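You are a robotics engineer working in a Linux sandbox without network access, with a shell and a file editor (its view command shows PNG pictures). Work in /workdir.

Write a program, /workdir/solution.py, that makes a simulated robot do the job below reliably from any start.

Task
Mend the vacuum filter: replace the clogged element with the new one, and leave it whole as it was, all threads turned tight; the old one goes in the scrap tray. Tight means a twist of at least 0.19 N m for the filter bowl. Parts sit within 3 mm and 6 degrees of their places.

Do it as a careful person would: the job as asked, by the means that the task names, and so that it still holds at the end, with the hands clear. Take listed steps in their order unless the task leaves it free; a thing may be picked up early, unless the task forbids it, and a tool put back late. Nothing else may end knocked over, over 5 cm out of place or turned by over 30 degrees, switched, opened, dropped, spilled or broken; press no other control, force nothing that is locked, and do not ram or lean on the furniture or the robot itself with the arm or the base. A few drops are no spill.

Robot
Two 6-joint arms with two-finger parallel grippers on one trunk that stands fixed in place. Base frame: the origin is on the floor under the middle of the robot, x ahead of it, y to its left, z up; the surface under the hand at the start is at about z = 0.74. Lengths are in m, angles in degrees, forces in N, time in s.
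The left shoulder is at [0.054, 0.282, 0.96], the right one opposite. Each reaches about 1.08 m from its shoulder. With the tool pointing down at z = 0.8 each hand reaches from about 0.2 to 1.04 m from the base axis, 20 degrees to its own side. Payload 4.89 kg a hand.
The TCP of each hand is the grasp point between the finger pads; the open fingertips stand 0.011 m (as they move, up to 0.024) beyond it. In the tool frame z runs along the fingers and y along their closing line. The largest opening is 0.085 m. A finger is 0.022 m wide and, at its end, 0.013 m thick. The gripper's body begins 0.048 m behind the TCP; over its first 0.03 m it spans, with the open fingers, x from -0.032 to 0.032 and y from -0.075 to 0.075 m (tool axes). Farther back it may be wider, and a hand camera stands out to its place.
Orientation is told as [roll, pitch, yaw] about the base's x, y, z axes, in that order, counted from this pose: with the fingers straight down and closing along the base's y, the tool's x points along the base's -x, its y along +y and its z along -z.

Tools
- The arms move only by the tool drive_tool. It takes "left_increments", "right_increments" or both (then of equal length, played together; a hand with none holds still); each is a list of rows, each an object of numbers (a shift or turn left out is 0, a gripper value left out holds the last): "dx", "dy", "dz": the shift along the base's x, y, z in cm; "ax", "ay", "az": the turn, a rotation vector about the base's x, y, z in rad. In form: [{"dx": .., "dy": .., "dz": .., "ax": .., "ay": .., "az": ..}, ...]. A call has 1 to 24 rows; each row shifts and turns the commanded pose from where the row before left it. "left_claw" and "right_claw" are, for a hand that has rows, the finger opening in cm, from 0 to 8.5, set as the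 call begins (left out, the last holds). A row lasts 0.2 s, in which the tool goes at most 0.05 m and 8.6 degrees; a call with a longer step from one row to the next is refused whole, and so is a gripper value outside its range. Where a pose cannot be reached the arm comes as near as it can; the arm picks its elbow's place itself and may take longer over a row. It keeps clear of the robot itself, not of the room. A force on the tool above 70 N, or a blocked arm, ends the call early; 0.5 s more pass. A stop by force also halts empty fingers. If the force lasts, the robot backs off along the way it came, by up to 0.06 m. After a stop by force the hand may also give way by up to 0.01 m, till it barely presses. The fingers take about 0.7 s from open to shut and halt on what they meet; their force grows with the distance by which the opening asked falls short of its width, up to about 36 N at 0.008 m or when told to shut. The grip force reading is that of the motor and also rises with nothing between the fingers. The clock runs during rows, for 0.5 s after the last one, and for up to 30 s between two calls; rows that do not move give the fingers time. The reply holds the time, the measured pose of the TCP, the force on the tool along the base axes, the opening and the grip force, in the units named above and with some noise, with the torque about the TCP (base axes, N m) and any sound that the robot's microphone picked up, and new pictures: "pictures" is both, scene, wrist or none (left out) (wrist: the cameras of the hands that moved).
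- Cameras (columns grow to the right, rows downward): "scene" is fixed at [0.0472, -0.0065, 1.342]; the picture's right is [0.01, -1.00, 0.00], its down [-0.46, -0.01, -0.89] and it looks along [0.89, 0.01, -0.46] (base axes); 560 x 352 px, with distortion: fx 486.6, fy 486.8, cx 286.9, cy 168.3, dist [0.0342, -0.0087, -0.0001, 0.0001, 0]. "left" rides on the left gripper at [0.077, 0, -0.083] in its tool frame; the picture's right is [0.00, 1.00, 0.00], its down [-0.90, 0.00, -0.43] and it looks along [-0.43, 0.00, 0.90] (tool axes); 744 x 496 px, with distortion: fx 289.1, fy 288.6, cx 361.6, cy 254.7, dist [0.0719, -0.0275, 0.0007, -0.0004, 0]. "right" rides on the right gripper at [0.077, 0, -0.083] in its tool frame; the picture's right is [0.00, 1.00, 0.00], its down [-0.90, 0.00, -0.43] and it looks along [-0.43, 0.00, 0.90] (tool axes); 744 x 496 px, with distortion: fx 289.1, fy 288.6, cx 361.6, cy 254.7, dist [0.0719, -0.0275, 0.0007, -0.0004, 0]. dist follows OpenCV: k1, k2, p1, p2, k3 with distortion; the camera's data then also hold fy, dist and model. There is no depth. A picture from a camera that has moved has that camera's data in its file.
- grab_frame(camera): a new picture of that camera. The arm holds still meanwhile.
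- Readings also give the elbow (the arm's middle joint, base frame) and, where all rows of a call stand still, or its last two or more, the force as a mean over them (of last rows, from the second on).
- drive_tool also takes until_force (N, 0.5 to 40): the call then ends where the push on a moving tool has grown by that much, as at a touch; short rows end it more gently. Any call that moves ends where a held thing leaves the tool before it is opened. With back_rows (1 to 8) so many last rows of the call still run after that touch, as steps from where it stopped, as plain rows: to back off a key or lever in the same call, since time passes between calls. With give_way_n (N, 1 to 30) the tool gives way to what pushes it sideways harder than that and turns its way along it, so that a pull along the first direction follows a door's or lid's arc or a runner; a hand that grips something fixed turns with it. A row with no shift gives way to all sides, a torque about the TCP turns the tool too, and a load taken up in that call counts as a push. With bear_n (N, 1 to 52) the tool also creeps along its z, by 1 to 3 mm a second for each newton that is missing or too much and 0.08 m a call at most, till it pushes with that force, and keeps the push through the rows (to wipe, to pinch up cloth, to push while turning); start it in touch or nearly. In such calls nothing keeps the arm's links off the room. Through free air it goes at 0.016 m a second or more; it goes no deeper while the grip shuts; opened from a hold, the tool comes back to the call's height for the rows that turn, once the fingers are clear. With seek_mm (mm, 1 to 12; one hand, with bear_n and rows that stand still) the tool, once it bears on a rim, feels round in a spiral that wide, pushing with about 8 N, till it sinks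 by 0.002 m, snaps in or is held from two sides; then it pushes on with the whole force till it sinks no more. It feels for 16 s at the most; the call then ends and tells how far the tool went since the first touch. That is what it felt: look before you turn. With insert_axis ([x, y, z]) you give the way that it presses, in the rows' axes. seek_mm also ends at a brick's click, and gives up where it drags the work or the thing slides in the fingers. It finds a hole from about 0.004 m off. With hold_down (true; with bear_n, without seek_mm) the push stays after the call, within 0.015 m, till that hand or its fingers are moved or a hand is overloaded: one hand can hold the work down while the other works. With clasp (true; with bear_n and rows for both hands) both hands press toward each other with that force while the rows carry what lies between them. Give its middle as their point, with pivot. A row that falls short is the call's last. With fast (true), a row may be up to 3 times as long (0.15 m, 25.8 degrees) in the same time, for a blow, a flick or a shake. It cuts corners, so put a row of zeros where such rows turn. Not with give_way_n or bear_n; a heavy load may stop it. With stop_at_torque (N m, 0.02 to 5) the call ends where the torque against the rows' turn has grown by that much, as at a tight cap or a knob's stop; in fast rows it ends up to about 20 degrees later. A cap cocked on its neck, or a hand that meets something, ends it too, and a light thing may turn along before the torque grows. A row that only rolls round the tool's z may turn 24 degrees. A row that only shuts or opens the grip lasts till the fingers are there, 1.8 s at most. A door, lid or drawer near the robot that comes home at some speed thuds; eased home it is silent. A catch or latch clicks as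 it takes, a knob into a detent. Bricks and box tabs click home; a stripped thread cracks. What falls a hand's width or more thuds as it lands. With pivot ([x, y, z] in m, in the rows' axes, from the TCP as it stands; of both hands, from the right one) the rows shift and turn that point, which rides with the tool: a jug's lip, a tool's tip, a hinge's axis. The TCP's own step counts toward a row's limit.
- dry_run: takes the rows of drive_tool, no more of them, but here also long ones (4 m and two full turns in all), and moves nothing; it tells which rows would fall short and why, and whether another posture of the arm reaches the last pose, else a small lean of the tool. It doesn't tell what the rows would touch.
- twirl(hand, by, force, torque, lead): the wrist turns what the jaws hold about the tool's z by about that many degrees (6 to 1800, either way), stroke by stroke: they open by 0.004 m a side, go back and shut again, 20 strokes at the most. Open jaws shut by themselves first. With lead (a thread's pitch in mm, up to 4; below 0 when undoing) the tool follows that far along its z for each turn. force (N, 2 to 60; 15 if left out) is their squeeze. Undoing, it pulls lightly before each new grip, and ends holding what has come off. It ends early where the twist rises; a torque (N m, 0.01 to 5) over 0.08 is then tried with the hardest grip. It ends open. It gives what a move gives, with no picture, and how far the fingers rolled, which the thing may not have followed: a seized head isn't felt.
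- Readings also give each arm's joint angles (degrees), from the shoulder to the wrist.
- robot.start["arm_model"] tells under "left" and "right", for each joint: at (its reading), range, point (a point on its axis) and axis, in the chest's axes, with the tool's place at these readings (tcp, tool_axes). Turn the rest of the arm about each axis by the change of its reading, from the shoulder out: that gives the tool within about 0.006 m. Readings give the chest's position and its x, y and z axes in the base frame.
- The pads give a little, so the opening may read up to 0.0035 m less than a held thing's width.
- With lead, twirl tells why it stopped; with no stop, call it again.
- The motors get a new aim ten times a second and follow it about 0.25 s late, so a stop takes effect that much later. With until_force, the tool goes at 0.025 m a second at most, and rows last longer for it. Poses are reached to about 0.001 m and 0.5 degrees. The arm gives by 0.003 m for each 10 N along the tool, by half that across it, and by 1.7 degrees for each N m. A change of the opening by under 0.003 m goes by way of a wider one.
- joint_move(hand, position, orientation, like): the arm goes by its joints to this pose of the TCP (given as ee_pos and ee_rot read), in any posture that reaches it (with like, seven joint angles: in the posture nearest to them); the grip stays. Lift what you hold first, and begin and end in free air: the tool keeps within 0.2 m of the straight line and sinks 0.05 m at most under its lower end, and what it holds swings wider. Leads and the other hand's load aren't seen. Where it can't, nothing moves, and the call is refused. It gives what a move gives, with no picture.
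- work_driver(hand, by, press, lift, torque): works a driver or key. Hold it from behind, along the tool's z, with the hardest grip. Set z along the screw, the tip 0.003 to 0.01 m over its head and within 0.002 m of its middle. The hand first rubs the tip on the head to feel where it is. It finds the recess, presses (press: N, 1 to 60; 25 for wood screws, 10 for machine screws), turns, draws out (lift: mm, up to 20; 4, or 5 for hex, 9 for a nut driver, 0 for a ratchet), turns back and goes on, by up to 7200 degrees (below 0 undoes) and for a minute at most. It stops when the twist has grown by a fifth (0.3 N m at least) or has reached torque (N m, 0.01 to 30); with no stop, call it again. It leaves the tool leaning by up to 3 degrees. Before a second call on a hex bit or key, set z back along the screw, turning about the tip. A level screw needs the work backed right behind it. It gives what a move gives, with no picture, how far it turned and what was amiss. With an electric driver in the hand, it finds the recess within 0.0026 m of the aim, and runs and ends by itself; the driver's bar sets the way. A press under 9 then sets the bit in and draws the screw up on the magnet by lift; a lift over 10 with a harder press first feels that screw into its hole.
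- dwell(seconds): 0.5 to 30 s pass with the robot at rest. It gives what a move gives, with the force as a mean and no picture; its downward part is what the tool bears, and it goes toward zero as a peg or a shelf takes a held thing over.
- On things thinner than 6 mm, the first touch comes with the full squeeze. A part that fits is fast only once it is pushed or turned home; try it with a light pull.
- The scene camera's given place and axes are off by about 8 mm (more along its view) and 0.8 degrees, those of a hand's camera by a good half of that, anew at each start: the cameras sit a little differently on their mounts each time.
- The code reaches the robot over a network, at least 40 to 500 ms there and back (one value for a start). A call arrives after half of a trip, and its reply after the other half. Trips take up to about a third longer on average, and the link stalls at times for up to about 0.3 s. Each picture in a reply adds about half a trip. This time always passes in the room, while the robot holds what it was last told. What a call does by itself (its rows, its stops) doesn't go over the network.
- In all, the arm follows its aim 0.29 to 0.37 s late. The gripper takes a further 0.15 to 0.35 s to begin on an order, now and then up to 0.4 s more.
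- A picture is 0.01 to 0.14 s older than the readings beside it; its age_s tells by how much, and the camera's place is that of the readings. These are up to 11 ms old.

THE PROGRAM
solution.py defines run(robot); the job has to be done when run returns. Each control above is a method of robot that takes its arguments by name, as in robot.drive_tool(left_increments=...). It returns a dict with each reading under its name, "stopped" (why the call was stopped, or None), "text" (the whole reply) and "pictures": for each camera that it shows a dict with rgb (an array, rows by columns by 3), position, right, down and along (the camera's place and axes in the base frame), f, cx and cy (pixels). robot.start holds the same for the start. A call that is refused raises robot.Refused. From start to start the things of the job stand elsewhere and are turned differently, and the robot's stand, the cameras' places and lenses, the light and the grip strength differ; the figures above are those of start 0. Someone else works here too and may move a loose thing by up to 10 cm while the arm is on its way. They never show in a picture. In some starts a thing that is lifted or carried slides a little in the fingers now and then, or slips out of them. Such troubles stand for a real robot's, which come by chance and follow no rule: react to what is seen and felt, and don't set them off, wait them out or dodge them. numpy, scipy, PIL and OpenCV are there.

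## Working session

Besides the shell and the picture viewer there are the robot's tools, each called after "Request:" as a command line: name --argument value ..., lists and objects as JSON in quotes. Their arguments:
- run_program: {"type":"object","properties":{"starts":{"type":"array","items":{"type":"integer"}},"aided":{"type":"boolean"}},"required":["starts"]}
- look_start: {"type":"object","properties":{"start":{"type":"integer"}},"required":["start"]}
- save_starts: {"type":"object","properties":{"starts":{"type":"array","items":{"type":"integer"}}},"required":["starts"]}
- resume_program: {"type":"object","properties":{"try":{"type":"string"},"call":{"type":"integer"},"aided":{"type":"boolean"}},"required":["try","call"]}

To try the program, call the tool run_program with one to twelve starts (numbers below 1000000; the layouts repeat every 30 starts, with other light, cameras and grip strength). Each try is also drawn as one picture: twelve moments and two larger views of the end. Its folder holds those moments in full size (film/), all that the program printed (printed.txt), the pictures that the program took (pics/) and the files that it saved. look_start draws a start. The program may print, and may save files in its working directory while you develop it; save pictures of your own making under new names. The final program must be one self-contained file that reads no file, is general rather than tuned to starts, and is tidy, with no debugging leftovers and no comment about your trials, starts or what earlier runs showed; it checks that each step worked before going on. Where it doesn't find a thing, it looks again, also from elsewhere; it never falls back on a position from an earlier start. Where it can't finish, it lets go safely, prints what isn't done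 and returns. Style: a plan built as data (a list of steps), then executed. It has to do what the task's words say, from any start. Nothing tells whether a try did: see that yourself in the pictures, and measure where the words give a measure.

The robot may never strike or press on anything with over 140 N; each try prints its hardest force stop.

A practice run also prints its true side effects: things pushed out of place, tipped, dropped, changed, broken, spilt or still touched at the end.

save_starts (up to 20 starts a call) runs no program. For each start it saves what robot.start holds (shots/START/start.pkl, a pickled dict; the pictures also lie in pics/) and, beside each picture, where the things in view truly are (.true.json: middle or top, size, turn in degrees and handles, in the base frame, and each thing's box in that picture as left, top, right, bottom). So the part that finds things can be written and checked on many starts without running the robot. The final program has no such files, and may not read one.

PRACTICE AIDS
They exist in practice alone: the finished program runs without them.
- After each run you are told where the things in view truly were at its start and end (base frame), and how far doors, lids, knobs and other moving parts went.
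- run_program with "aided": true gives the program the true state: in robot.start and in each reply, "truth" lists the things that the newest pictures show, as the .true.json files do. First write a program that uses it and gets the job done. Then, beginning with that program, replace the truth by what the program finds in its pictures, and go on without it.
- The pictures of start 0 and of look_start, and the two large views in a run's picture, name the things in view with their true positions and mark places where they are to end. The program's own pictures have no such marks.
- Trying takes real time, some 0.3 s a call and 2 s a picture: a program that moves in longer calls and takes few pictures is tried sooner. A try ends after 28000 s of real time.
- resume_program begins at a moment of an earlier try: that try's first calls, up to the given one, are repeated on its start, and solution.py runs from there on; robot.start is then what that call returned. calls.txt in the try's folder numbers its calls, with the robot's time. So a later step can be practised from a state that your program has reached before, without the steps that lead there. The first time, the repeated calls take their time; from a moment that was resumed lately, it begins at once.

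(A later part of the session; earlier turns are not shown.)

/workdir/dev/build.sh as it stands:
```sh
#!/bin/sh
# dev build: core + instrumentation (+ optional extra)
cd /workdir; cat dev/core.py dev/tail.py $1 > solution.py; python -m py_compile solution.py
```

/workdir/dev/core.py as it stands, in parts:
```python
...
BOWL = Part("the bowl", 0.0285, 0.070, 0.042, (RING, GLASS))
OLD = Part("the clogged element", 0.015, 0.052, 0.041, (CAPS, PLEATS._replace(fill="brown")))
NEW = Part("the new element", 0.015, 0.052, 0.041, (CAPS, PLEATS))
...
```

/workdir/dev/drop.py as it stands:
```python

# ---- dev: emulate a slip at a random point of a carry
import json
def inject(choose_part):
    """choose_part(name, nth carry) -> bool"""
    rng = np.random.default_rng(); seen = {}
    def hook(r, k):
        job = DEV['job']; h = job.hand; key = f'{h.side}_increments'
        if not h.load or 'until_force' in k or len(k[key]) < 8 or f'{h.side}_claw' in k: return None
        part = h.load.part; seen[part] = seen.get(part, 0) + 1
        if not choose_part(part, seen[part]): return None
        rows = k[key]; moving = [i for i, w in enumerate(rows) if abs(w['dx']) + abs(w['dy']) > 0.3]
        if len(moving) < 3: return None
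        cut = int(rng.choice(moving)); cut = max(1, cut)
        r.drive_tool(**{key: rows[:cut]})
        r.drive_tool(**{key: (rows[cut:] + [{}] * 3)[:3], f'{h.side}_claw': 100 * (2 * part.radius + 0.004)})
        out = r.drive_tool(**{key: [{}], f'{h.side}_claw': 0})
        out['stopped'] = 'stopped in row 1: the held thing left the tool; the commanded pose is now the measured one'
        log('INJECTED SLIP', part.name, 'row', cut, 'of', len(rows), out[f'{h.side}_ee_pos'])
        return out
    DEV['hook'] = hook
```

```bash
cd /workdir; for s in 7 8 3 4; do echo "=== $s"; grep -E "measure|PRINT|has_colour|likely_poses.*\], [0-9]+, .*\), \(|DRY|cpu" runs/016_start$s/log.txt | cut -c1-250; done; grep -A60 ">> put seat" runs/016_start7/log.txt | cut -c1-200 | tail -130
```

```text
=== 7
   * likely_poses 11.8s ('the new element', 83772, [([0.437, -0.215, 0.766], 0, 0.74), ([0.812, -0.477, 0.755], 90, 0.48), ([0.442, -0.226, 0.755], 90, 0.37), ([0.826, -0.501, 0.755], 90, 0.37), ([0.437, -0.212, 0.755], 90, 0.36), ([0.818, -0.491, 0.
   * measure 1.6s ('the bowl', [0.4355, -0.0003, 0.817], [0.0, 0.0, 1.0], 'tilt', 0, 'fit', 0.59, 'TRUE', ([0.435, 0.0, 0.817], 'tilt', 0, 'yaw', -90.0))
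   * measure 1.1s ('the bowl', [0.4812, -0.1426, 0.775], [0.0, 0.0, 1.0], 'tilt', 0, 'fit', 0.74, 'TRUE', ([0.481, -0.141, 0.775], 'tilt', 0, 'yaw', -179.0))
   * measure 1.2s ('the clogged element', [0.4345, -0.0002, 0.808], [0.0, 0.0, 1.0], 'tilt', 0, 'fit', 0.74, 'TRUE', ([0.435, 0.0, 0.808], 'tilt', 0, 'yaw', -90.0))
   * has_colour 0.0s True
   * measure 1.1s ('the clogged element', [0.417, 0.2333, 0.77], [0.0, 0.0, 1.0], 'tilt', 0, 'fit', 0.73, 'TRUE', ([0.419, 0.234, 0.77], 'tilt', 0, 'yaw', -90.0))
   * has_colour 0.0s True
   * measure 1.1s ('the new element', [0.4387, -0.2165, 0.766], [0.0, 0.0, 1.0], 'tilt', 0, 'fit', 0.88, 'TRUE', ([0.439, -0.216, 0.766], 'tilt', 0, 'yaw', -74.0))
   * has_colour 0.0s True
      TEXT ['the right tool went since the first touch: [-0.004, 0.0031, -0.0181]', 'stopped in row 8 (right hand): it sank and bears again, or is held from two sides; the commanded pose is now the measured one']
   * measure 0.9s ('the new element', [0.4345, -0.0008, 0.808], [0.0, 0.0, 1.0], 'tilt', 0, 'fit', 0.79, 'TRUE', ([0.435, 0.0, 0.808], 'tilt', 0, 'yaw', -88.0))
   * has_colour 0.0s True
   * measure 1.6s ('the bowl', [0.4813, -0.1421, 0.775], [0.0, 0.0, 1.0], 'tilt', 0, 'fit', 0.71, 'TRUE', ([0.481, -0.141, 0.775], 'tilt', 0, 'yaw', -179.0))
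   * measure 1.0s ('the bowl', [0.4348, -0.0006, 0.8262], [-0.01, -0.01, 1.0], 'tilt', 1, 'fit', 0.55, 'TRUE', ([0.435, 0.0, 0.826], 'tilt', 0, 'yaw', -180.0))
      TEXT ['stopped in row 22 (right hand): the torque grew by the amount asked; the commanded pose is now the measured one']
   * measure 1.4s ('the bowl', [0.4354, -0.0002, 0.817], [0.0, 0.0, 1.0], 'tilt', 0, 'fit', 0.62, 'TRUE', ([0.435, 0.0, 0.817], 'tilt', 0, 'yaw', -174.0))
   * measure 1.2s ('the clogged element', [0.4177, 0.2339, 0.77], [0.0, 0.0, 1.0], 'tilt', 0, 'fit', 0.71, 'TRUE', ([0.419, 0.234, 0.77], 'tilt', 0, 'yaw', -90.0))
   * has_colour 0.0s True
PRINT Done: the new element is in, the old one in the tray, the bowl tight at 0.32 N m.
cpu 32.202746697
=== 8
   * likely_poses 12.2s ('the new element', 86489, [([0.446, -0.123, 0.766], 0, 0.7), ([0.883, -0.46, 0.755], 90, 0.46), ([0.882, -0.458, 0.755], 90, 0.41), ([0.887, -0.463, 0.755], 90, 0.34), ([0.991, -0.564, 0.755], 90, 0.3), ([0.901, 0.621, 0.755]
   * measure 1.5s ('the bowl', [0.4853, -0.0008, 0.817], [0.0, 0.0, 1.0], 'tilt', 0, 'fit', 0.64, 'TRUE', ([0.485, 0.0, 0.817], 'tilt', 0, 'yaw', -90.0))
   * measure 1.7s ('the bowl', [0.6209, 0.0788, 0.775], [0.0, 0.0, 1.0], 'tilt', 0, 'fit', 0.68, 'TRUE', ([0.62, 0.079, 0.775], 'tilt', 0, 'yaw', 8.0))
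   * measure 1.1s ('the clogged element', [0.4838, 0.0009, 0.808], [0.0, 0.0, 1.0], 'tilt', 0, 'fit', 0.83, 'TRUE', ([0.485, 0.0, 0.808], 'tilt', 0, 'yaw', -90.0))
   * has_colour 0.0s True
   * measure 1.1s ('the clogged element', [0.4642, 0.2381, 0.77], [-0.0, 0.0, 1.0], 'tilt', 0, 'fit', 0.72, 'TRUE', ([0.465, 0.239, 0.77], 'tilt', 0, 'yaw', -90.0))
   * has_colour 0.0s True
   * measure 1.0s ('the new element', [0.4467, -0.1235, 0.766], [0.0, 0.0, 1.0], 'tilt', 0, 'fit', 0.87, 'TRUE', ([0.447, -0.124, 0.766], 'tilt', 0, 'yaw', 70.0))
   * has_colour 0.0s True
      TEXT ['the right tool went since the first touch: [-0.0024, -0.0001, -0.0152]', 'stopped in row 8 (right hand): it sank and bears again, or is held from two sides; the commanded pose is now the measured one']
   * measure 0.7s ('the new element', [0.4837, -0.0009, 0.808], [0.0, 0.0, 1.0], 'tilt', 0, 'fit', 0.78, 'TRUE', ([0.485, 0.0, 0.808], 'tilt', 0, 'yaw', 72.0))
   * has_colour 0.0s True
   * measure 1.5s ('the bowl', [0.62, 0.0788, 0.775], [0.0, 0.0, 1.0], 'tilt', 0, 'fit', 0.64, 'TRUE', ([0.62, 0.079, 0.775], 'tilt', 0, 'yaw', 8.0))
   * measure 1.5s ('the bowl', [0.4858, 0.0002, 0.817], [0.0, 0.0, 1.0], 'tilt', 0, 'fit', 0.72, 'TRUE', ([0.485, 0.0, 0.826], 'tilt', 0, 'yaw', 7.0))
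      TEXT ['stopped in row 22 (right hand): the torque grew by the amount asked; the commanded pose is now the measured one']
   * measure 1.4s ('the bowl', [0.4847, -0.0006, 0.817], [0.0, 0.0, 1.0], 'tilt', 0, 'fit', 0.69, 'TRUE', ([0.485, 0.0, 0.817], 'tilt', 0, 'yaw', 12.0))
   * measure 1.1s ('the clogged element', [0.4637, 0.2386, 0.77], [0.0, 0.0, 1.0], 'tilt', 0, 'fit', 0.73, 'TRUE', ([0.465, 0.239, 0.77], 'tilt', 0, 'yaw', -90.0))
   * has_colour 0.0s True
PRINT Done: the new element is in, the old one in the tray, the bowl tight at 0.31 N m.
cpu 31.952599754
=== 3
   * likely_poses 10.6s ('the new element', 82667, [([0.639, -0.107, 0.766], 0, 0.67), ([0.696, -0.689, 0.755], 90, 0.43), ([0.696, -0.69, 0.755], 90, 0.4), ([0.69, -0.678, 0.755], 90, 0.36), ([0.695, -0.687, 0.755], 90, 0.36), ([0.695, -0.686, 0.755
   * measure 1.4s ('the bowl', [0.7673, -0.0619, 0.817], [0.0, 0.0, 1.0], 'tilt', 0, 'fit', 0.52, 'TRUE', ([0.767, -0.06, 0.817], 'tilt', 0, 'yaw', -135.0))
   * measure 1.7s ('the bowl', [0.6831, -0.1804, 0.775], [0.0, 0.0, 1.0], 'tilt', 0, 'fit', 0.69, 'TRUE', ([0.683, -0.18, 0.775], 'tilt', 0, 'yaw', -47.0))
   * measure 1.1s ('the clogged element', [0.7665, -0.0608, 0.808], [0.0, 0.0, 1.0], 'tilt', 0, 'fit', 0.83, 'TRUE', ([0.767, -0.06, 0.808], 'tilt', 0, 'yaw', -135.0))
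   * has_colour 0.0s True
   * measure 1.2s ('the clogged element', [0.9052, 0.1327, 0.77], [0.0, 0.0, 1.0], 'tilt', 0, 'fit', 0.76, 'TRUE', ([0.906, 0.132, 0.77], 'tilt', 0, 'yaw', -135.0))
   * has_colour 0.0s True
   * measure 0.8s ('the new element', [0.6378, -0.1074, 0.766], [0.0, 0.0, 1.0], 'tilt', 0, 'fit', 0.78, 'TRUE', ([0.638, -0.107, 0.766], 'tilt', 0, 'yaw', 88.0))
   * has_colour 0.0s True
      TEXT ['the left tool went since the first touch: [-0.0007, 0.0009, 0.0001]', 'stopped in row 8 (left hand): it sank and bears again, or is held from two sides; the commanded pose is now the measured one']
   * measure 1.0s ('the new element', [0.7672, -0.0609, 0.808], [0.0, 0.0, 1.0], 'tilt', 0, 'fit', 0.79, 'TRUE', ([0.767, -0.06, 0.808], 'tilt', 0, 'yaw', 89.0))
   * has_colour 0.0s True
   * measure 1.6s ('the bowl', [0.6815, -0.1813, 0.775], [0.0, 0.0, 1.0], 'tilt', 0, 'fit', 0.73, 'TRUE', ([0.683, -0.18, 0.775], 'tilt', 0, 'yaw', -47.0))
   * measure 1.6s ('the bowl', [0.7675, -0.0611, 0.817], [0.0, 0.0, 1.0], 'tilt', 0, 'fit', 0.69, 'TRUE', ([0.767, -0.06, 0.826], 'tilt', 0, 'yaw', -47.0))
      TEXT ['stopped in row 22 (left hand): the torque grew by the amount asked; the commanded pose is now the measured one']
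   * measure 1.2s ('the bowl', [0.7673, -0.0616, 0.817], [0.0, 0.0, 1.0], 'tilt', 0, 'fit', 0.63, 'TRUE', ([0.767, -0.06, 0.817], 'tilt', 0, 'yaw', -43.0))
   * measure 1.2s ('the clogged element', [0.9045, 0.1319, 0.77], [0.0, 0.0, 1.0], 'tilt', 0, 'fit', 0.76, 'TRUE', ([0.906, 0.132, 0.77], 'tilt', 0, 'yaw', -135.0))
   * has_colour 0.0s True
PRINT Done: the new element is in, the old one in the tray, the bowl tight at 0.33 N m.
cpu 33.970761955
=== 4
   * likely_poses 11.7s ('the new element', 82524, [([0.284, -0.219, 0.766], 0, 0.83), ([0.758, -0.48, 0.755], 90, 0.66), ([0.772, -0.507, 0.755], 90, 0.56), ([0.772, -0.504, 0.755], 90, 0.55), ([0.758, 0.614, 0.755], 90, 0.46), ([0.283, -0.231, 0.75
   * measure 1.4s ('the bowl', [0.3851, 0.0006, 0.817], [-0.0, 0.0, 1.0], 'tilt', 0, 'fit', 0.7, 'TRUE', ([0.385, 0.0, 0.817], 'tilt', 0, 'yaw', -90.0))
   * measure 1.4s ('the bowl', [0.3795, -0.1598, 0.775], [0.0, 0.0, 1.0], 'tilt', 0, 'fit', 0.71, 'TRUE', ([0.379, -0.16, 0.775], 'tilt', 0, 'yaw', -1.0))
   * measure 1.1s ('the clogged element', [0.3854, 0.0008, 0.808], [0.0, 0.0, 1.0], 'tilt', 0, 'fit', 0.82, 'TRUE', ([0.385, 0.0, 0.808], 'tilt', 0, 'yaw', -90.0))
   * has_colour 0.0s True
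   * measure 1.1s ('the clogged element', [0.3651, 0.2367, 0.77], [0.0, 0.0, 1.0], 'tilt', 0, 'fit', 0.76, 'TRUE', ([0.366, 0.236, 0.77], 'tilt', 0, 'yaw', -90.0))
   * has_colour 0.0s True
   * measure 1.1s ('the new element', [0.2851, -0.2211, 0.766], [0.0, 0.0, 1.0], 'tilt', 0, 'fit', 0.85, 'TRUE', ([0.285, -0.22, 0.766], 'tilt', 0, 'yaw', 157.0))
   * has_colour 0.0s True
   * measure 1.1s ('the new element', [0.3859, 0.0006, 0.808], [0.0, 0.0, 1.0], 'tilt', 0, 'fit', 0.79, 'TRUE', ([0.385, 0.0, 0.808], 'tilt', 0, 'yaw', 158.0))
   * has_colour 0.0s True
   * measure 0.9s ('the bowl', [0.3587, -0.1761, 0.7685], [0.88, 0.48, 0.0], 'tilt', 90, 'fit', -0.16, 'TRUE', ([0.354, -0.252, 0.775], 'tilt', 0, 'yaw', -2.0))
   * likely_poses 4.2s ('the bowl', 97604, [([0.353, -0.251, 0.775], 0, 0.76), ([0.355, 0.199, 0.773], 90, 0.3), ([0.34, 0.199, 0.772], 90, 0.3), ([0.355, -0.002, 0.811], 90, 0.3), ([0.37, 0.038, 0.773], 90, 0.28), ([0.354, 0.218, 0.772], 90, 0.26)])
   * measure 1.5s ('the bowl', [0.3546, -0.2527, 0.775], [0.0, 0.0, 1.0], 'tilt', 0, 'fit', 0.74, 'TRUE', ([0.354, -0.252, 0.775], 'tilt', 0, 'yaw', -2.0))
   * measure 1.4s ('the bowl', [0.386, -0.002, 0.817], [0.0, 0.0, 1.0], 'tilt', 0, 'fit', 0.73, 'TRUE', ([0.385, 0.0, 0.826], 'tilt', 0, 'yaw', -2.0))
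      TEXT ['stopped in row 22 (right hand): the torque grew by the amount asked; the commanded pose is now the measured one']
   * measure 0.9s ('the bowl', [0.385, 0.0002, 0.817], [0.0, 0.0, 1.0], 'tilt', 0, 'fit', 0.64, 'TRUE', ([0.385, 0.0, 0.817], 'tilt', 0, 'yaw', 4.0))
   * measure 1.1s ('the clogged element', [0.3652, 0.237, 0.77], [0.0, 0.0, 1.0], 'tilt', 0, 'fit', 0.75, 'TRUE', ([0.366, 0.236, 0.77], 'tilt', 0, 'yaw', -90.0))
   * has_colour 0.0s True
PRINT Done: the new element is in, the old one in the tray, the bowl tight at 0.33 N m.
cpu 38.050874056
>> put seat
  101 r t=219.3 n=1  p=[0.4403, -0.2167, 0.8084] r=[-0.3, 0.3, 15.0] F=[-0.1, 0.0, -0.3] M=[-0.01, 0.0, 0.05] gap=0.0299
   * choose 0.3s (11, [0.435, -0.0, 0.823, -0.112, 0.0], 0.049, 'awk', np.float64(0.0))
  103 r t=224.0 n=18  p=[0.4367, -0.0036, 0.8653] r=[0.2, 0.1, -0.2] F=[-0.5, -0.2, -0.6] M=[0.0, 0.02, 0.01] gap=0.0299
  104 r t=226.1 n=4 {'until_force': 4} p=[0.4375, -0.0027, 0.8415] r=[0.2, 0.1, -0.2] F=[-0.1, 0.1, 0.5] M=[-0.01, 0.02, -0.03] gap=0.0299
      TEXT ['stopped in row 3 (right hand): TOUCH']
  105 r t=228.4 n=8 {'insert_axis': [0, 0, -1], 'bear_n': 8} p=[0.4378, -0.0031, 0.8412] r=[0.3, -0.1, -0.2] F=[-0.5, 0.5, 6.5] M=[0.04, 0.04, -0.02] gap=0.0299
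  106 r t=235.6 n=8 {'insert_axis': [0, 0, -1], 'bear_n': 10, 'seek_mm': 5} p=[0.4328, -0.0009, 0.8234] r=[-0.1, -0.4, -0.2] F=[-0.4, 1.3, 1.5] M=[0.03, 0.02, -0.01] gap=0.0299
      TEXT ['the right tool went since the first touch: [-0.004, 0.0031, -0.0181]', 'stopped in row 8 (right hand): it sank and bears again, or is held from two sides; the commanded pose is now the me
  107 r t=236.9 n=1 {'right_claw': 4.89} p=[0.4328, -0.0009, 0.8234] r=[-0.1, -0.4, -0.2] F=[-0.1, 0.4, -1.1] M=[-0.01, -0.03, 0.03] gap=0.0489
  108 r t=238.1 n=2  p=[0.4333, -0.0005, 0.8821] r=[-0.1, -0.4, -0.2] F=[0.2, 0.5, 0.0] M=[0.02, 0.03, 0.01] gap=0.0489
==== CHECK seat the new element
   * choose 0.2s (28, [0.435, -0.0, 0.904, 44.888, 0.0], 0.085, 'awk', np.float64(0.0))
  110 r t=241.3 n=8 {'right_claw': 8.5} p=[0.4356, 0.0004, 0.9034] r=[0.0, 0.0, -45.1] F=[0.1, 0.0, -0.2] M=[0.04, 0.03, -0.04] gap=0.0846
  111 VIEW v022
  112 r t=245.4 n=14 {'right_claw': 8.5} p=[0.4355, 0.0006, 0.9033] r=[0.1, 0.1, 45.0] F=[0.1, 0.3, -0.4] M=[0.05, 0.03, -0.05] gap=0.0846
  113 VIEW v023
   * find_site 0.1s ('tray', [0.414, 0.222, 10.483], 0.45)
   * likely_poses 0.3s ('the new element', 1053, [([0.435, -0.0, 0.808], 0, 0.87)])
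   * likely_poses 0.3s ('the new element', 4050, [([0.435, -0.0, 0.807], 2, 0.88)])
   * measure 0.9s ('the new element', [0.4345, -0.0008, 0.808], [0.0, 0.0, 1.0], 'tilt', 0, 'fit', 0.79, 'TRUE', ([0.435, 0.0, 0.808], 'tilt', 0, 'yaw', -88.0))
   * has_colour 0.0s True
   * is_at 6.4s ('the new element', 'seat', True)
==== CHECK put the bowl back on its neck
   * choose 0.5s (28, [0.481, -0.143, 0.88, -45.112, 0.0], 0.085, 'awk', np.float64(0.0))
  115 r t=249.4 n=8 {'right_claw': 8.5} p=[0.4833, -0.1406, 0.878] r=[0.2, 0.0, 45.0] F=[-1.1, 0.1, 0.0] M=[-0.03, 0.01, 0.0] gap=0.0846
  116 VIEW v024
  117 r t=253.5 n=14 {'right_claw': 8.5} p=[0.4814, -0.1418, 0.8785] r=[0.0, 0.0, -45.2] F=[0.1, 0.2, 0.7] M=[-0.01, 0.03, 0.02] gap=0.0846
  118 VIEW v025
   * find_site 0.2s ('tray', [0.438, 0.103, 22.561], 0.13)
   * likely_poses 0.5s ('the bowl', 2106, [([0.481, -0.142, 0.775], 0, 0.79)])
   * likely_poses 0.7s ('the bowl', 4050, [([0.481, -0.143, 0.774], 1, 0.8)])
   * measure 1.6s ('the bowl', [0.4813, -0.1421, 0.775], [0.0, 0.0, 1.0], 'tilt', 0, 'fit', 0.71, 'TRUE', ([0.481, -0.141, 0.775], 'tilt', 0, 'yaw', -179.0))
   * is_at 8.0s ('the bowl', 'seat', False)
>> pick the bowl
   * choose 0.7s (130, [0.481, -0.142, 0.782, -0.112, 0.0], 0.079, 'awk', np.float64(0.0))
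  120 r t=258.7 n=8 {'right_claw': 7.9} p=[0.4815, -0.1426, 0.86] r=[0.0, 0.0, -0.2] F=[0.3, -0.5, 0.0] M=[-0.02, -0.01, 0.02] gap=0.0787
  121 VIEW v026
  122 r t=263.0 n=2 {'until_force': 5} p=[0.4834, -0.1412, 0.7822] r=[-0.1, 0.0, -0.2] F=[0.4, 0.6, 0.5] M=[0.0, -0.01, 0.0] gap=0.0787
  123 r t=265.4 n=2 {'right_claw': 0.0} p=[0.4833, -0.1412, 0.7823] r=[-0.1, 0.0, -0.2] F=[-0.3, 0.3, -0.2] M=[0.0, 0.0, -0.04] gap=0.053
  124 r t=266.8 n=1 {'until_force': 10} p=[0.4832, -0.1428, 0.7978] r=[-0.1, 0.0, -0.2] F=[-0.4, -0.1, -1.0] M=[0.0, -0.04, 0.02] gap=0.053
   * take_up 0.0s ([0.0, 0.0, 0.007], [0.0, 0.0, -1.0])
>> put seat
  125 r t=267.8 n=1  p=[0.4812, -0.1435, 0.8095] r=[-0.1, 0.0, -0.2] F=[-0.5, 0.0, -1.0] M=[0.03, 0.0, 0.01] gap=0.053
   * choose 0.2s (11, [0.435, -0.0, 0.833, -0.112, 0.0], 0.076, 'awk', np.float64(0.0))
  127 r t=271.6 n=14  p=[0.4348, -0.0009, 0.9004] r=[-0.1, 0.0, -0.2] F=[1.5, -0.3, -1.6] M=[-0.01, 0.0, 0.01] gap=0.053
  128 r t=275.5 n=5 {'until_force': 4} p=[0.4348, 0.0028, 0.835] r=[-0.1, 0.0, -0.2] F=[0.6, 0.3, -0.4] M=[0.01, 0.03, -0.01] gap=0.053
      TEXT ['stopped in row 5 (right hand): TOUCH']
  129 r t=277.9 n=8 {'insert_axis': [0, 0, -1], 'bear_n': 8} p=[0.4348, 0.003, 0.8349] r=[-0.3, -0.2, -0.4] F=[-1.2, -0.6, 7.9] M=[-0.16, -0.01, -0.07] gap=0.053
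  130 r t=279.7 n=1 {'right_claw': 7.199999999999999} p=[0.4348, 0.003, 0.8349] r=[-0.3, -0.2, -0.4] F=[0.5, -0.2, 0.8] M=[-0.01, -0.01, 0.02] gap=0.0725
  131 r t=280.9 n=2  p=[0.4345, 0.0046, 0.9017] r=[0.2, 0.1, -0.3] F=[0.3, -0.3, 0.0] M=[0.02, 0.0, 0.03] gap=0.0725
==== CHECK put the bowl back on its neck
   * choose 0.2s (28, [0.435, -0.0, 0.931, 44.888, 0.0], 0.085, 'awk', np.float64(0.0))
  133 r t=282.1 n=1  p=[0.4338, 0.0043, 0.9085] r=[0.2, 0.1, -0.2] F=[-0.7, -0.2, -0.4] M=[0.02, 0.0, 0.0] gap=0.0725
  134 r t=285.0 n=8 {'right_claw': 8.5} p=[0.4348, -0.0021, 0.9326] r=[0.2, -0.1, -44.9] F=[-0.2, 0.8, -0.1] M=[-0.02, -0.01, -0.01] gap=0.0855
  135 VIEW v027
  136 r t=289.0 n=14 {'right_claw': 8.5} p=[0.4349, -0.002, 0.9348] r=[0.0, -0.2, 44.8] F=[-0.2, -0.2, 0.5] M=[0.03, -0.01, -0.01] gap=0.0855
  137 VIEW v028
   * find_site 0.1s ('tray', [0.413, 0.222, 1.055], 0.76)
   * likely_poses 0.3s ('the bowl', 2106, [([0.438, 0.001, 0.817], 0, 0.54)])
   * likely_poses 0.4s ('the bowl', 4050, [([0.435, -0.002, 0.825], 2, 0.7)])
   * measure 1.0s ('the bowl', [0.4348, -0.0006, 0.8262], [-0.01, -0.01, 1.0], 'tilt', 1, 'fit', 0.55, 'TRUE', ([0.435, 0.0, 0.826], 'tilt', 0, 'yaw', -180.0))
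   * is_at 7.6s ('the bowl', 'seat', True)
==== CHECK screw the bowl tight
>> screw_on
  138 r t=292.9 n=8 {'right_claw': 8.5} p=[0.4351, -0.0027, 0.8995] r=[-0.2, 0.1, 90.0] F=[-0.1, -0.3, 0.6] M=[0.03, 0.03, 0.01] gap=0.0855
  139 r t=296.4 n=2 {'until_force': 5} p=[0.4346, 0.0004, 0.8316] r=[-0.1, 0.1, 90.0] F=[0.2, 0.4, -1.2] M=[-0.01, 0.0, 0.03] gap=0.0855
  140 r t=298.8 n=2 {'right_claw': 0.0} p=[0.4351, 0.0003, 0.8319] r=[-0.2, -0.1, 90.0] F=[4.9, 0.8, -0.3] M=[-0.03, 0.02, 0.01] gap=0.0531
  141 r t=304.0 n=22 {'bear_n': 5, 'stop_at_torque': 0.15} p=[0.4348, -0.001, 0.8304] r=[0.1, -0.5, -89.8] F=[1.9, -6.7, 5.1] M=[-0.13, 0.22, 0.07] gap=0.0531
  142 r t=305.8 n=1 {'right_claw': 7.21} p=[0.4348, -0.0011, 0.8303] r=[0.1, -0.5, -89.8] F=[-0.1, -0.2, -0.8] M=[0.01, -0.02, -0.02] gap=0.0724
  143 r t=311.0 n=22  p=[0.4331, 0.0008, 0.8299] r=[0.1, 0.0, 90.2] F=[0.5, -0.3, 1.1] M=[-0.01, 0.0, -0.01] gap=0.0724
  144 r t=313.4 n=2 {'right_claw': 0.0} p=[0.4355, 0.0016, 0.8316] r=[-0.2, 0.1, 90.3] F=[3.7, 0.8, -0.4] M=[0.03, 0.02, 0.01] gap=0.0533
  145 r t=318.6 n=22 {'bear_n': 5, 'stop_at_torque': 0.15} p=[0.4346, -0.0025, 0.8307] r=[-0.2, -0.5, -90.3] F=[3.2, -9.3, 5.9] M=[-0.18, 0.05, 0.07] gap=0.0533
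  146 r t=320.4 n=1 {'right_claw': 7.23} p=[0.4346, -0.0026, 0.8307] r=[-0.2, -0.5, -90.3] F=[-0.2, 0.5, 0.0] M=[-0.01, 0.04, -0.02] gap=0.0723
  147 r t=325.7 n=22  p=[0.4321, 0.0015, 0.8315] r=[0.0, 0.0, 90.0] F=[0.8, -0.3, -0.3] M=[0.01, 0.0, -0.01] gap=0.0723
  148 r t=327.9 n=2 {'right_claw': 0.0} p=[0.4346, 0.0005, 0.8317] r=[-0.3, 0.2, 89.9] F=[5.9, -1.6, 1.2] M=[0.06, -0.1, 0.0] gap=0.053
  149 r t=333.0 n=22 {'bear_n': 5, 'stop_at_torque': 0.15} p=[0.4359, -0.001, 0.8296] r=[-0.2, -0.1, -90.1] F=[-0.4, -5.5, 5.5] M=[-0.16, 0.21, 0.04] gap=0.053
  150 r t=334.9 n=1 {'right_claw': 7.199999999999999} p=[0.4359, -0.001, 0.8296] r=[-0.2, 0.0, -90.1] F=[0.0, -0.2, 0.3] M=[-0.01, 0.0, 0.03] gap=0.0725
  151 r t=340.1 n=22  p=[0.4361, -0.0009, 0.8338] r=[0.2, 0.2, 89.8] F=[0.3, 0.1, 0.2] M=[-0.01, -0.03, 0.01] gap=0.0725
  152 r t=342.5 n=2 {'right_claw': 0.0} p=[0.4356, -0.0009, 0.834] r=[0.3, 0.2, 89.7] F=[0.4, -0.7, -0.3] M=[0.02, -0.02, 0.02] gap=0.0531
  153 r t=347.8 n=22 {'bear_n': 5, 'stop_at_torque': 0.15} p=[0.435, 0.0002, 0.8326] r=[0.1, 0.2, -90.0] F=[-2.5, 0.5, 4.4] M=[-0.05, 0.01, 0.03] gap=0.0531
  154 r t=349.7 n=1 {'right_claw': 7.21} p=[0.4349, 0.0003, 0.8326] r=[0.2, 0.2, -90.1] F=[-0.5, -0.5, -0.3] M=[0.01, 0.01, 0.01] gap=0.0724
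  155 r t=354.9 n=22  p=[0.4373, 0.0002, 0.8292] r=[0.2, -0.1, 89.8] F=[0.2, -0.3, 0.4] M=[0.0, 0.01, 0.01] gap=0.0724
  156 r t=357.2 n=2 {'right_claw': 0.0} p=[0.436, 0.0001, 0.8301] r=[0.2, -0.2, 89.6] F=[-4.2, -1.0, 1.0] M=[-0.08, 0.14, -0.01] gap=0.0532
  157 r t=362.4 n=22 {'bear_n': 5, 'stop_at_torque': 0.15} p=[0.4357, -0.0002, 0.829] r=[0.0, 0.2, -90.1] F=[-6.1, -2.6, 6.2] M=[-0.02, -0.01, 0.05] gap=0.0532
  158 r t=364.2 n=1 {'right_claw': 7.22} p=[0.4357, -0.0002, 0.829] r=[0.1, 0.2, -90.1] F=[-0.1, -1.0, -0.4] M=[0.01, 0.01, 0.01] gap=0.0723
  159 r t=369.6 n=22  p=[0.4357, -0.0001, 0.8309] r=[0.1, 0.0, 89.8] F=[-0.2, -0.4, -0.1] M=[-0.01, 0.0, 0.0] gap=0.0723
  160 r t=371.8 n=2 {'right_claw': 0.0} p=[0.4352, 0.0006, 0.8308] r=[0.3, 0.3, 89.7] F=[-1.7, -1.9, 0.3] M=[0.01, 0.22, 0.01] gap=0.0529
  161 r t=376.8 n=22 {'bear_n': 5, 'stop_at_torque': 0.15} p=[0.4344, 0.0002, 0.8295] r=[0.0, 0.3, -74.3] F=[0.1, 0.0, 0.7] M=[-0.02, -0.03, -0.2] gap=0.0529
      TEXT ['stopped in row 22 (right hand): the torque grew by the amount asked; the commanded pose is now the measured one']
  162 r t=377.8 n=1  p=[0.4344, 0.0002, 0.8295] r=[-0.2, 0.3, -75.0] F=[-0.1, 0.5, 0.1] M=[-0.02, 0.01, 0.21] gap=0.0529
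  163 r t=378.8 n=1  p=[0.4344, 0.0002, 0.8294] r=[0.1, 0.3, -75.9] F=[1.4, 2.4, 1.2] M=[-0.02, 0.04, 0.22] gap=0.0529
  164 r t=379.8 n=1  p=[0.4344, 0.0002, 0.8294] r=[0.0, 0.4, -77.2] F=[2.0, 2.8, 1.7] M=[-0.02, 0.05, 0.25] gap=0.0529
  165 r t=380.8 n=1  p=[0.4344, 0.0002, 0.8294] r=[-0.1, 0.3, -78.2] F=[0.7, -0.2, 1.8] M=[-0.01, 0.0, 0.27] gap=0.0529
  166 r t=381.8 n=1  p=[0.4344, 0.0002, 0.8294] r=[0.0, 0.3, -79.4] F=[-0.2, -0.5, 3.1] M=[-0.01, 0.02, 0.27] gap=0.0529
  167 r t=382.8 n=1  p=[0.4344, 0.0002, 0.8294] r=[-0.1, 0.3, -80.9] F=[-0.3, 0.0, 0.1] M=[0.01, 0.0, 0.28] gap=0.0529
  168 r t=383.7 n=1  p=[0.4344, 0.0002, 0.8294] r=[-0.1, 0.3, -82.0] F=[-0.3, -0.8, -0.1] M=[-0.01, -0.03, 0.31] gap=0.0529
  169 r t=384.7 n=1  p=[0.4344, 0.0002, 0.8294] r=[-0.2, 0.2, -83.0] F=[3.4, -2.8, -0.5] M=[0.01, 0.03, 0.32] gap=0.0529
  170 r t=385.7 n=1  p=[0.4345, 0.0002, 0.8294] r=[-0.1, 0.3, -84.5] F=[0.7, -0.1, -0.1] M=[-0.01, 0.03, 0.32] gap=0.0529
  171 r t=387.1 n=1 {'right_claw': 7.19} p=[0.4345, 0.0002, 0.8294] r=[-0.1, 0.3, -85.2] F=[0.3, 0.0, -0.3] M=[0.0, -0.01, 0.0] gap=0.0725
  172 r t=388.2 n=2  p=[0.4352, -0.0009, 0.9095] r=[0.0, 0.4, -85.1] F=[-0.2, 0.0, 0.7] M=[-0.01, 0.0, 0.01] gap=0.0725
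==== CHECK screw the bowl tight
   * choose 0.2s (28, [0.435, -0.0, 0.922, 44.888, 0.0], 0.085, 'awk', np.float64(0.0))
```

View /workdir/runs/016_start4/film.png

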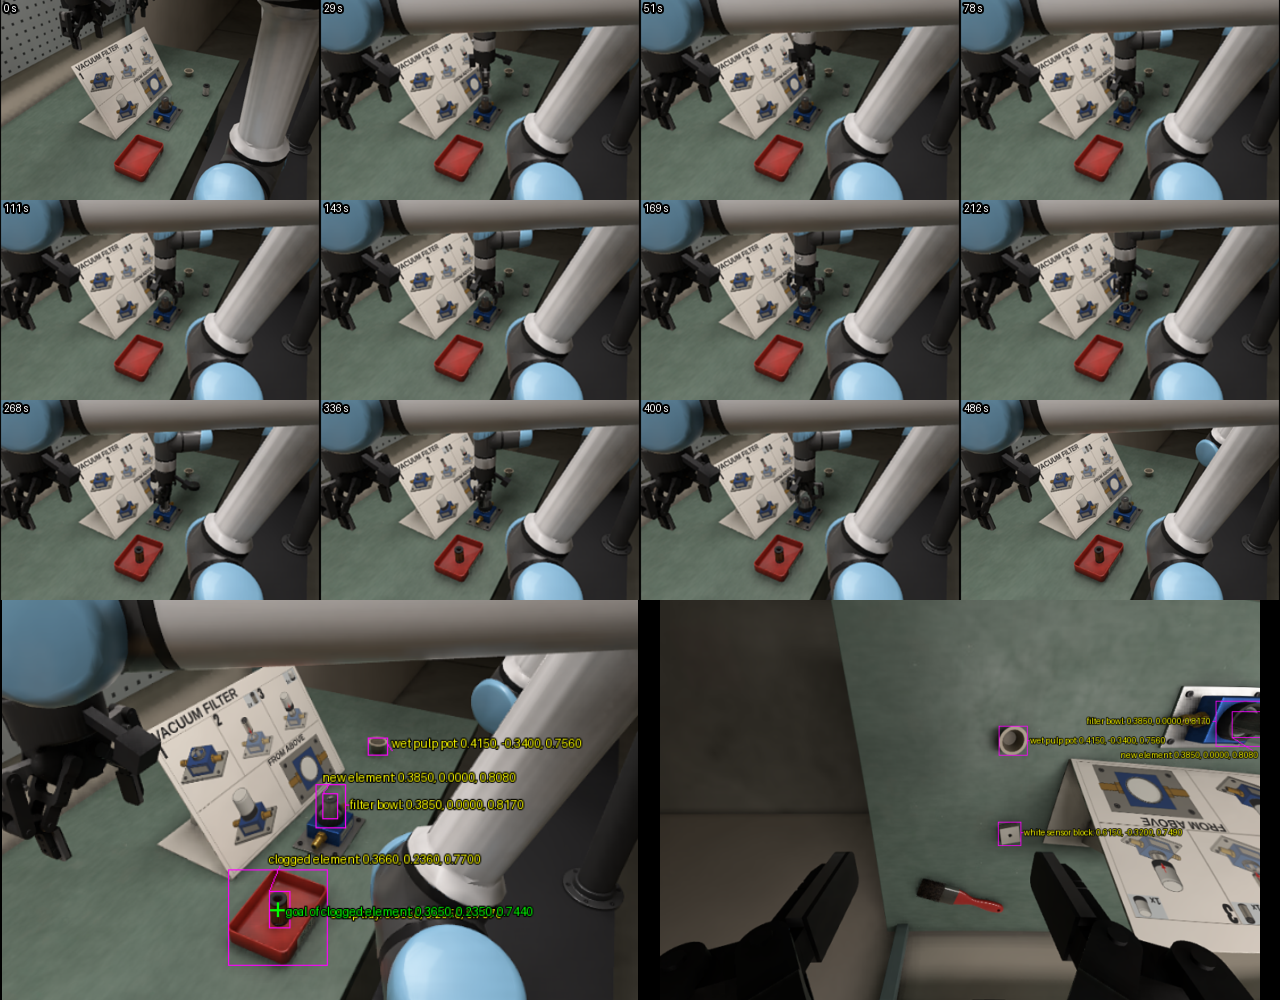

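```bash
cd /workdir; cat > dev/inj.py <<'EOF'

_target = [(BOWL, 1), (OLD, 1), (NEW, 1), (BOWL, 2)][np.random.default_rng().integers(4)]
inject(lambda part, nth: (part, nth) == _target)
EOF
sh dev/build.sh "dev/drop.py dev/inj.py"; grep -h "find_site.*'tray'" runs/016*/log.txt runs/015*/log.txt | sed 's/.*(.tray., //' | awk -F'[][,) ]+' '$5>0.6' | head -80 | tr '\n' ' '
```

```text
[0.919, 0.113, -44.089], 0.84) [0.919, 0.113, -44.071], 0.84) [0.921, 0.119, -40.755], 0.85) [0.922, 0.12, -44.97], 0.91) [0.913, 0.103, -44.825], 0.75) [0.909, 0.103, -43.721], 0.7) [0.918, 0.113, -45.766], 0.9) [0.369, 0.231, -0.37], 0.88) [0.367, 0.232, -0.925], 0.88) [0.365, 0.236, -2.967], 0.88) [0.367, 0.239, -0.197], 0.91) [0.364, 0.222, 0.888], 0.72) [0.362, 0.219, -0.21], 0.63) [0.367, 0.238, -0.402], 0.91) [0.418, 0.229, -1.355], 0.88) [0.418, 0.229, -1.355], 0.88) [0.415, 0.236, -1.975], 0.88) [0.419, 0.218, 1.049], 0.63) [0.416, 0.231, -0.547], 0.91) [0.413, 0.222, 1.055], 0.76) [0.412, 0.219, 0.925], 0.69) [0.416, 0.239, 0.319], 0.91) [0.46, 0.236, -0.425], 0.88) [0.46, 0.236, -0.425], 0.88) [0.464, 0.237, 0.885], 0.88) [0.467, 0.239, 0.608], 0.91) [0.467, 0.239, 0.608], 0.91) [0.372, 0.187, -3.579], 0.88) [0.372, 0.187, -3.492], 0.88) [0.365, 0.189, -0.831], 0.88) [0.363, 0.172, 0.943], 0.75) [0.365, 0.168, -1.47], 0.62) [0.365, 0.298, 0.506], 0.91) [0.365, 0.298, 0.506], 0.91) [0.366, 0.287, -0.317], 0.91) [0.365, 0.276, 1.061], 0.94) [0.364, 0.269, -1.149], 0.81) [0.37, 0.237, -1.53], 0.88) [0.368, 0.238, -1.885], 0.88) [0.365, 0.236, -1.296], 0.88) [0.362, 0.22, 1.229], 0.75) [0.365, 0.219, -2.105], 0.63) [0.416, 0.191, 0.072], 0.89) [0.416, 0.191, 0.072], 0.89) [0.413, 0.19, -0.021], 0.9) [0.416, 0.17, 2.663], 0.69) [0.418, 0.18, -7.107], 1.0) [0.912, 0.116, -45.257], 0.84)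 [0.92, 0.124, -45.167], 0.84) [0.917, 0.117, -45.427], 0.84) [0.907, 0.101, -44.838], 0.75) [0.361, 0.287, 0.26], 0.89) [0.361, 0.287, 0.26], 0.89) [0.361, 0.285, 1.195], 0.91) [0.366, 0.269, -3.695], 0.63) [0.411, 0.233, -0.581], 0.88) [0.411, 0.233, -0.476], 0.88) [0.416, 0.236, -0.78], 0.88) [0.421, 0.219, 2.111], 0.63) [0.369, 0.234, 0.314], 0.88) [0.369, 0.234, 0.396], 0.88) [0.362, 0.237, 1.316], 0.88) [0.362, 0.222, 0.016], 0.69) [0.369, 0.239, -1.601], 0.95) [0.367, 0.231, -0.029], 0.91) [0.371, 0.235, 0.388], 1.0) [0.369, 0.233, -0.724], 1.0) [0.922, 0.127, -45.469], 0.84) [0.922, 0.127, -45.469], 0.84) [0.919, 0.12, -44.668], 0.84) [0.909, 0.106, -41.654], 0.71) [0.371, 0.229, -2.31], 0.88) [0.371, 0.229, -2.219], 0.88) [0.364, 0.237, -2.309], 0.88) [0.367, 0.219, 6.485], 0.68) [0.468, 0.336, 0.198], 0.89) [0.468, 0.336, 0.044], 0.89) [0.466, 0.335, 0.148], 0.89) [0.462, 0.325, 1.56], 0.75) [0.921, 0.113, -45.648], 0.92) 
```

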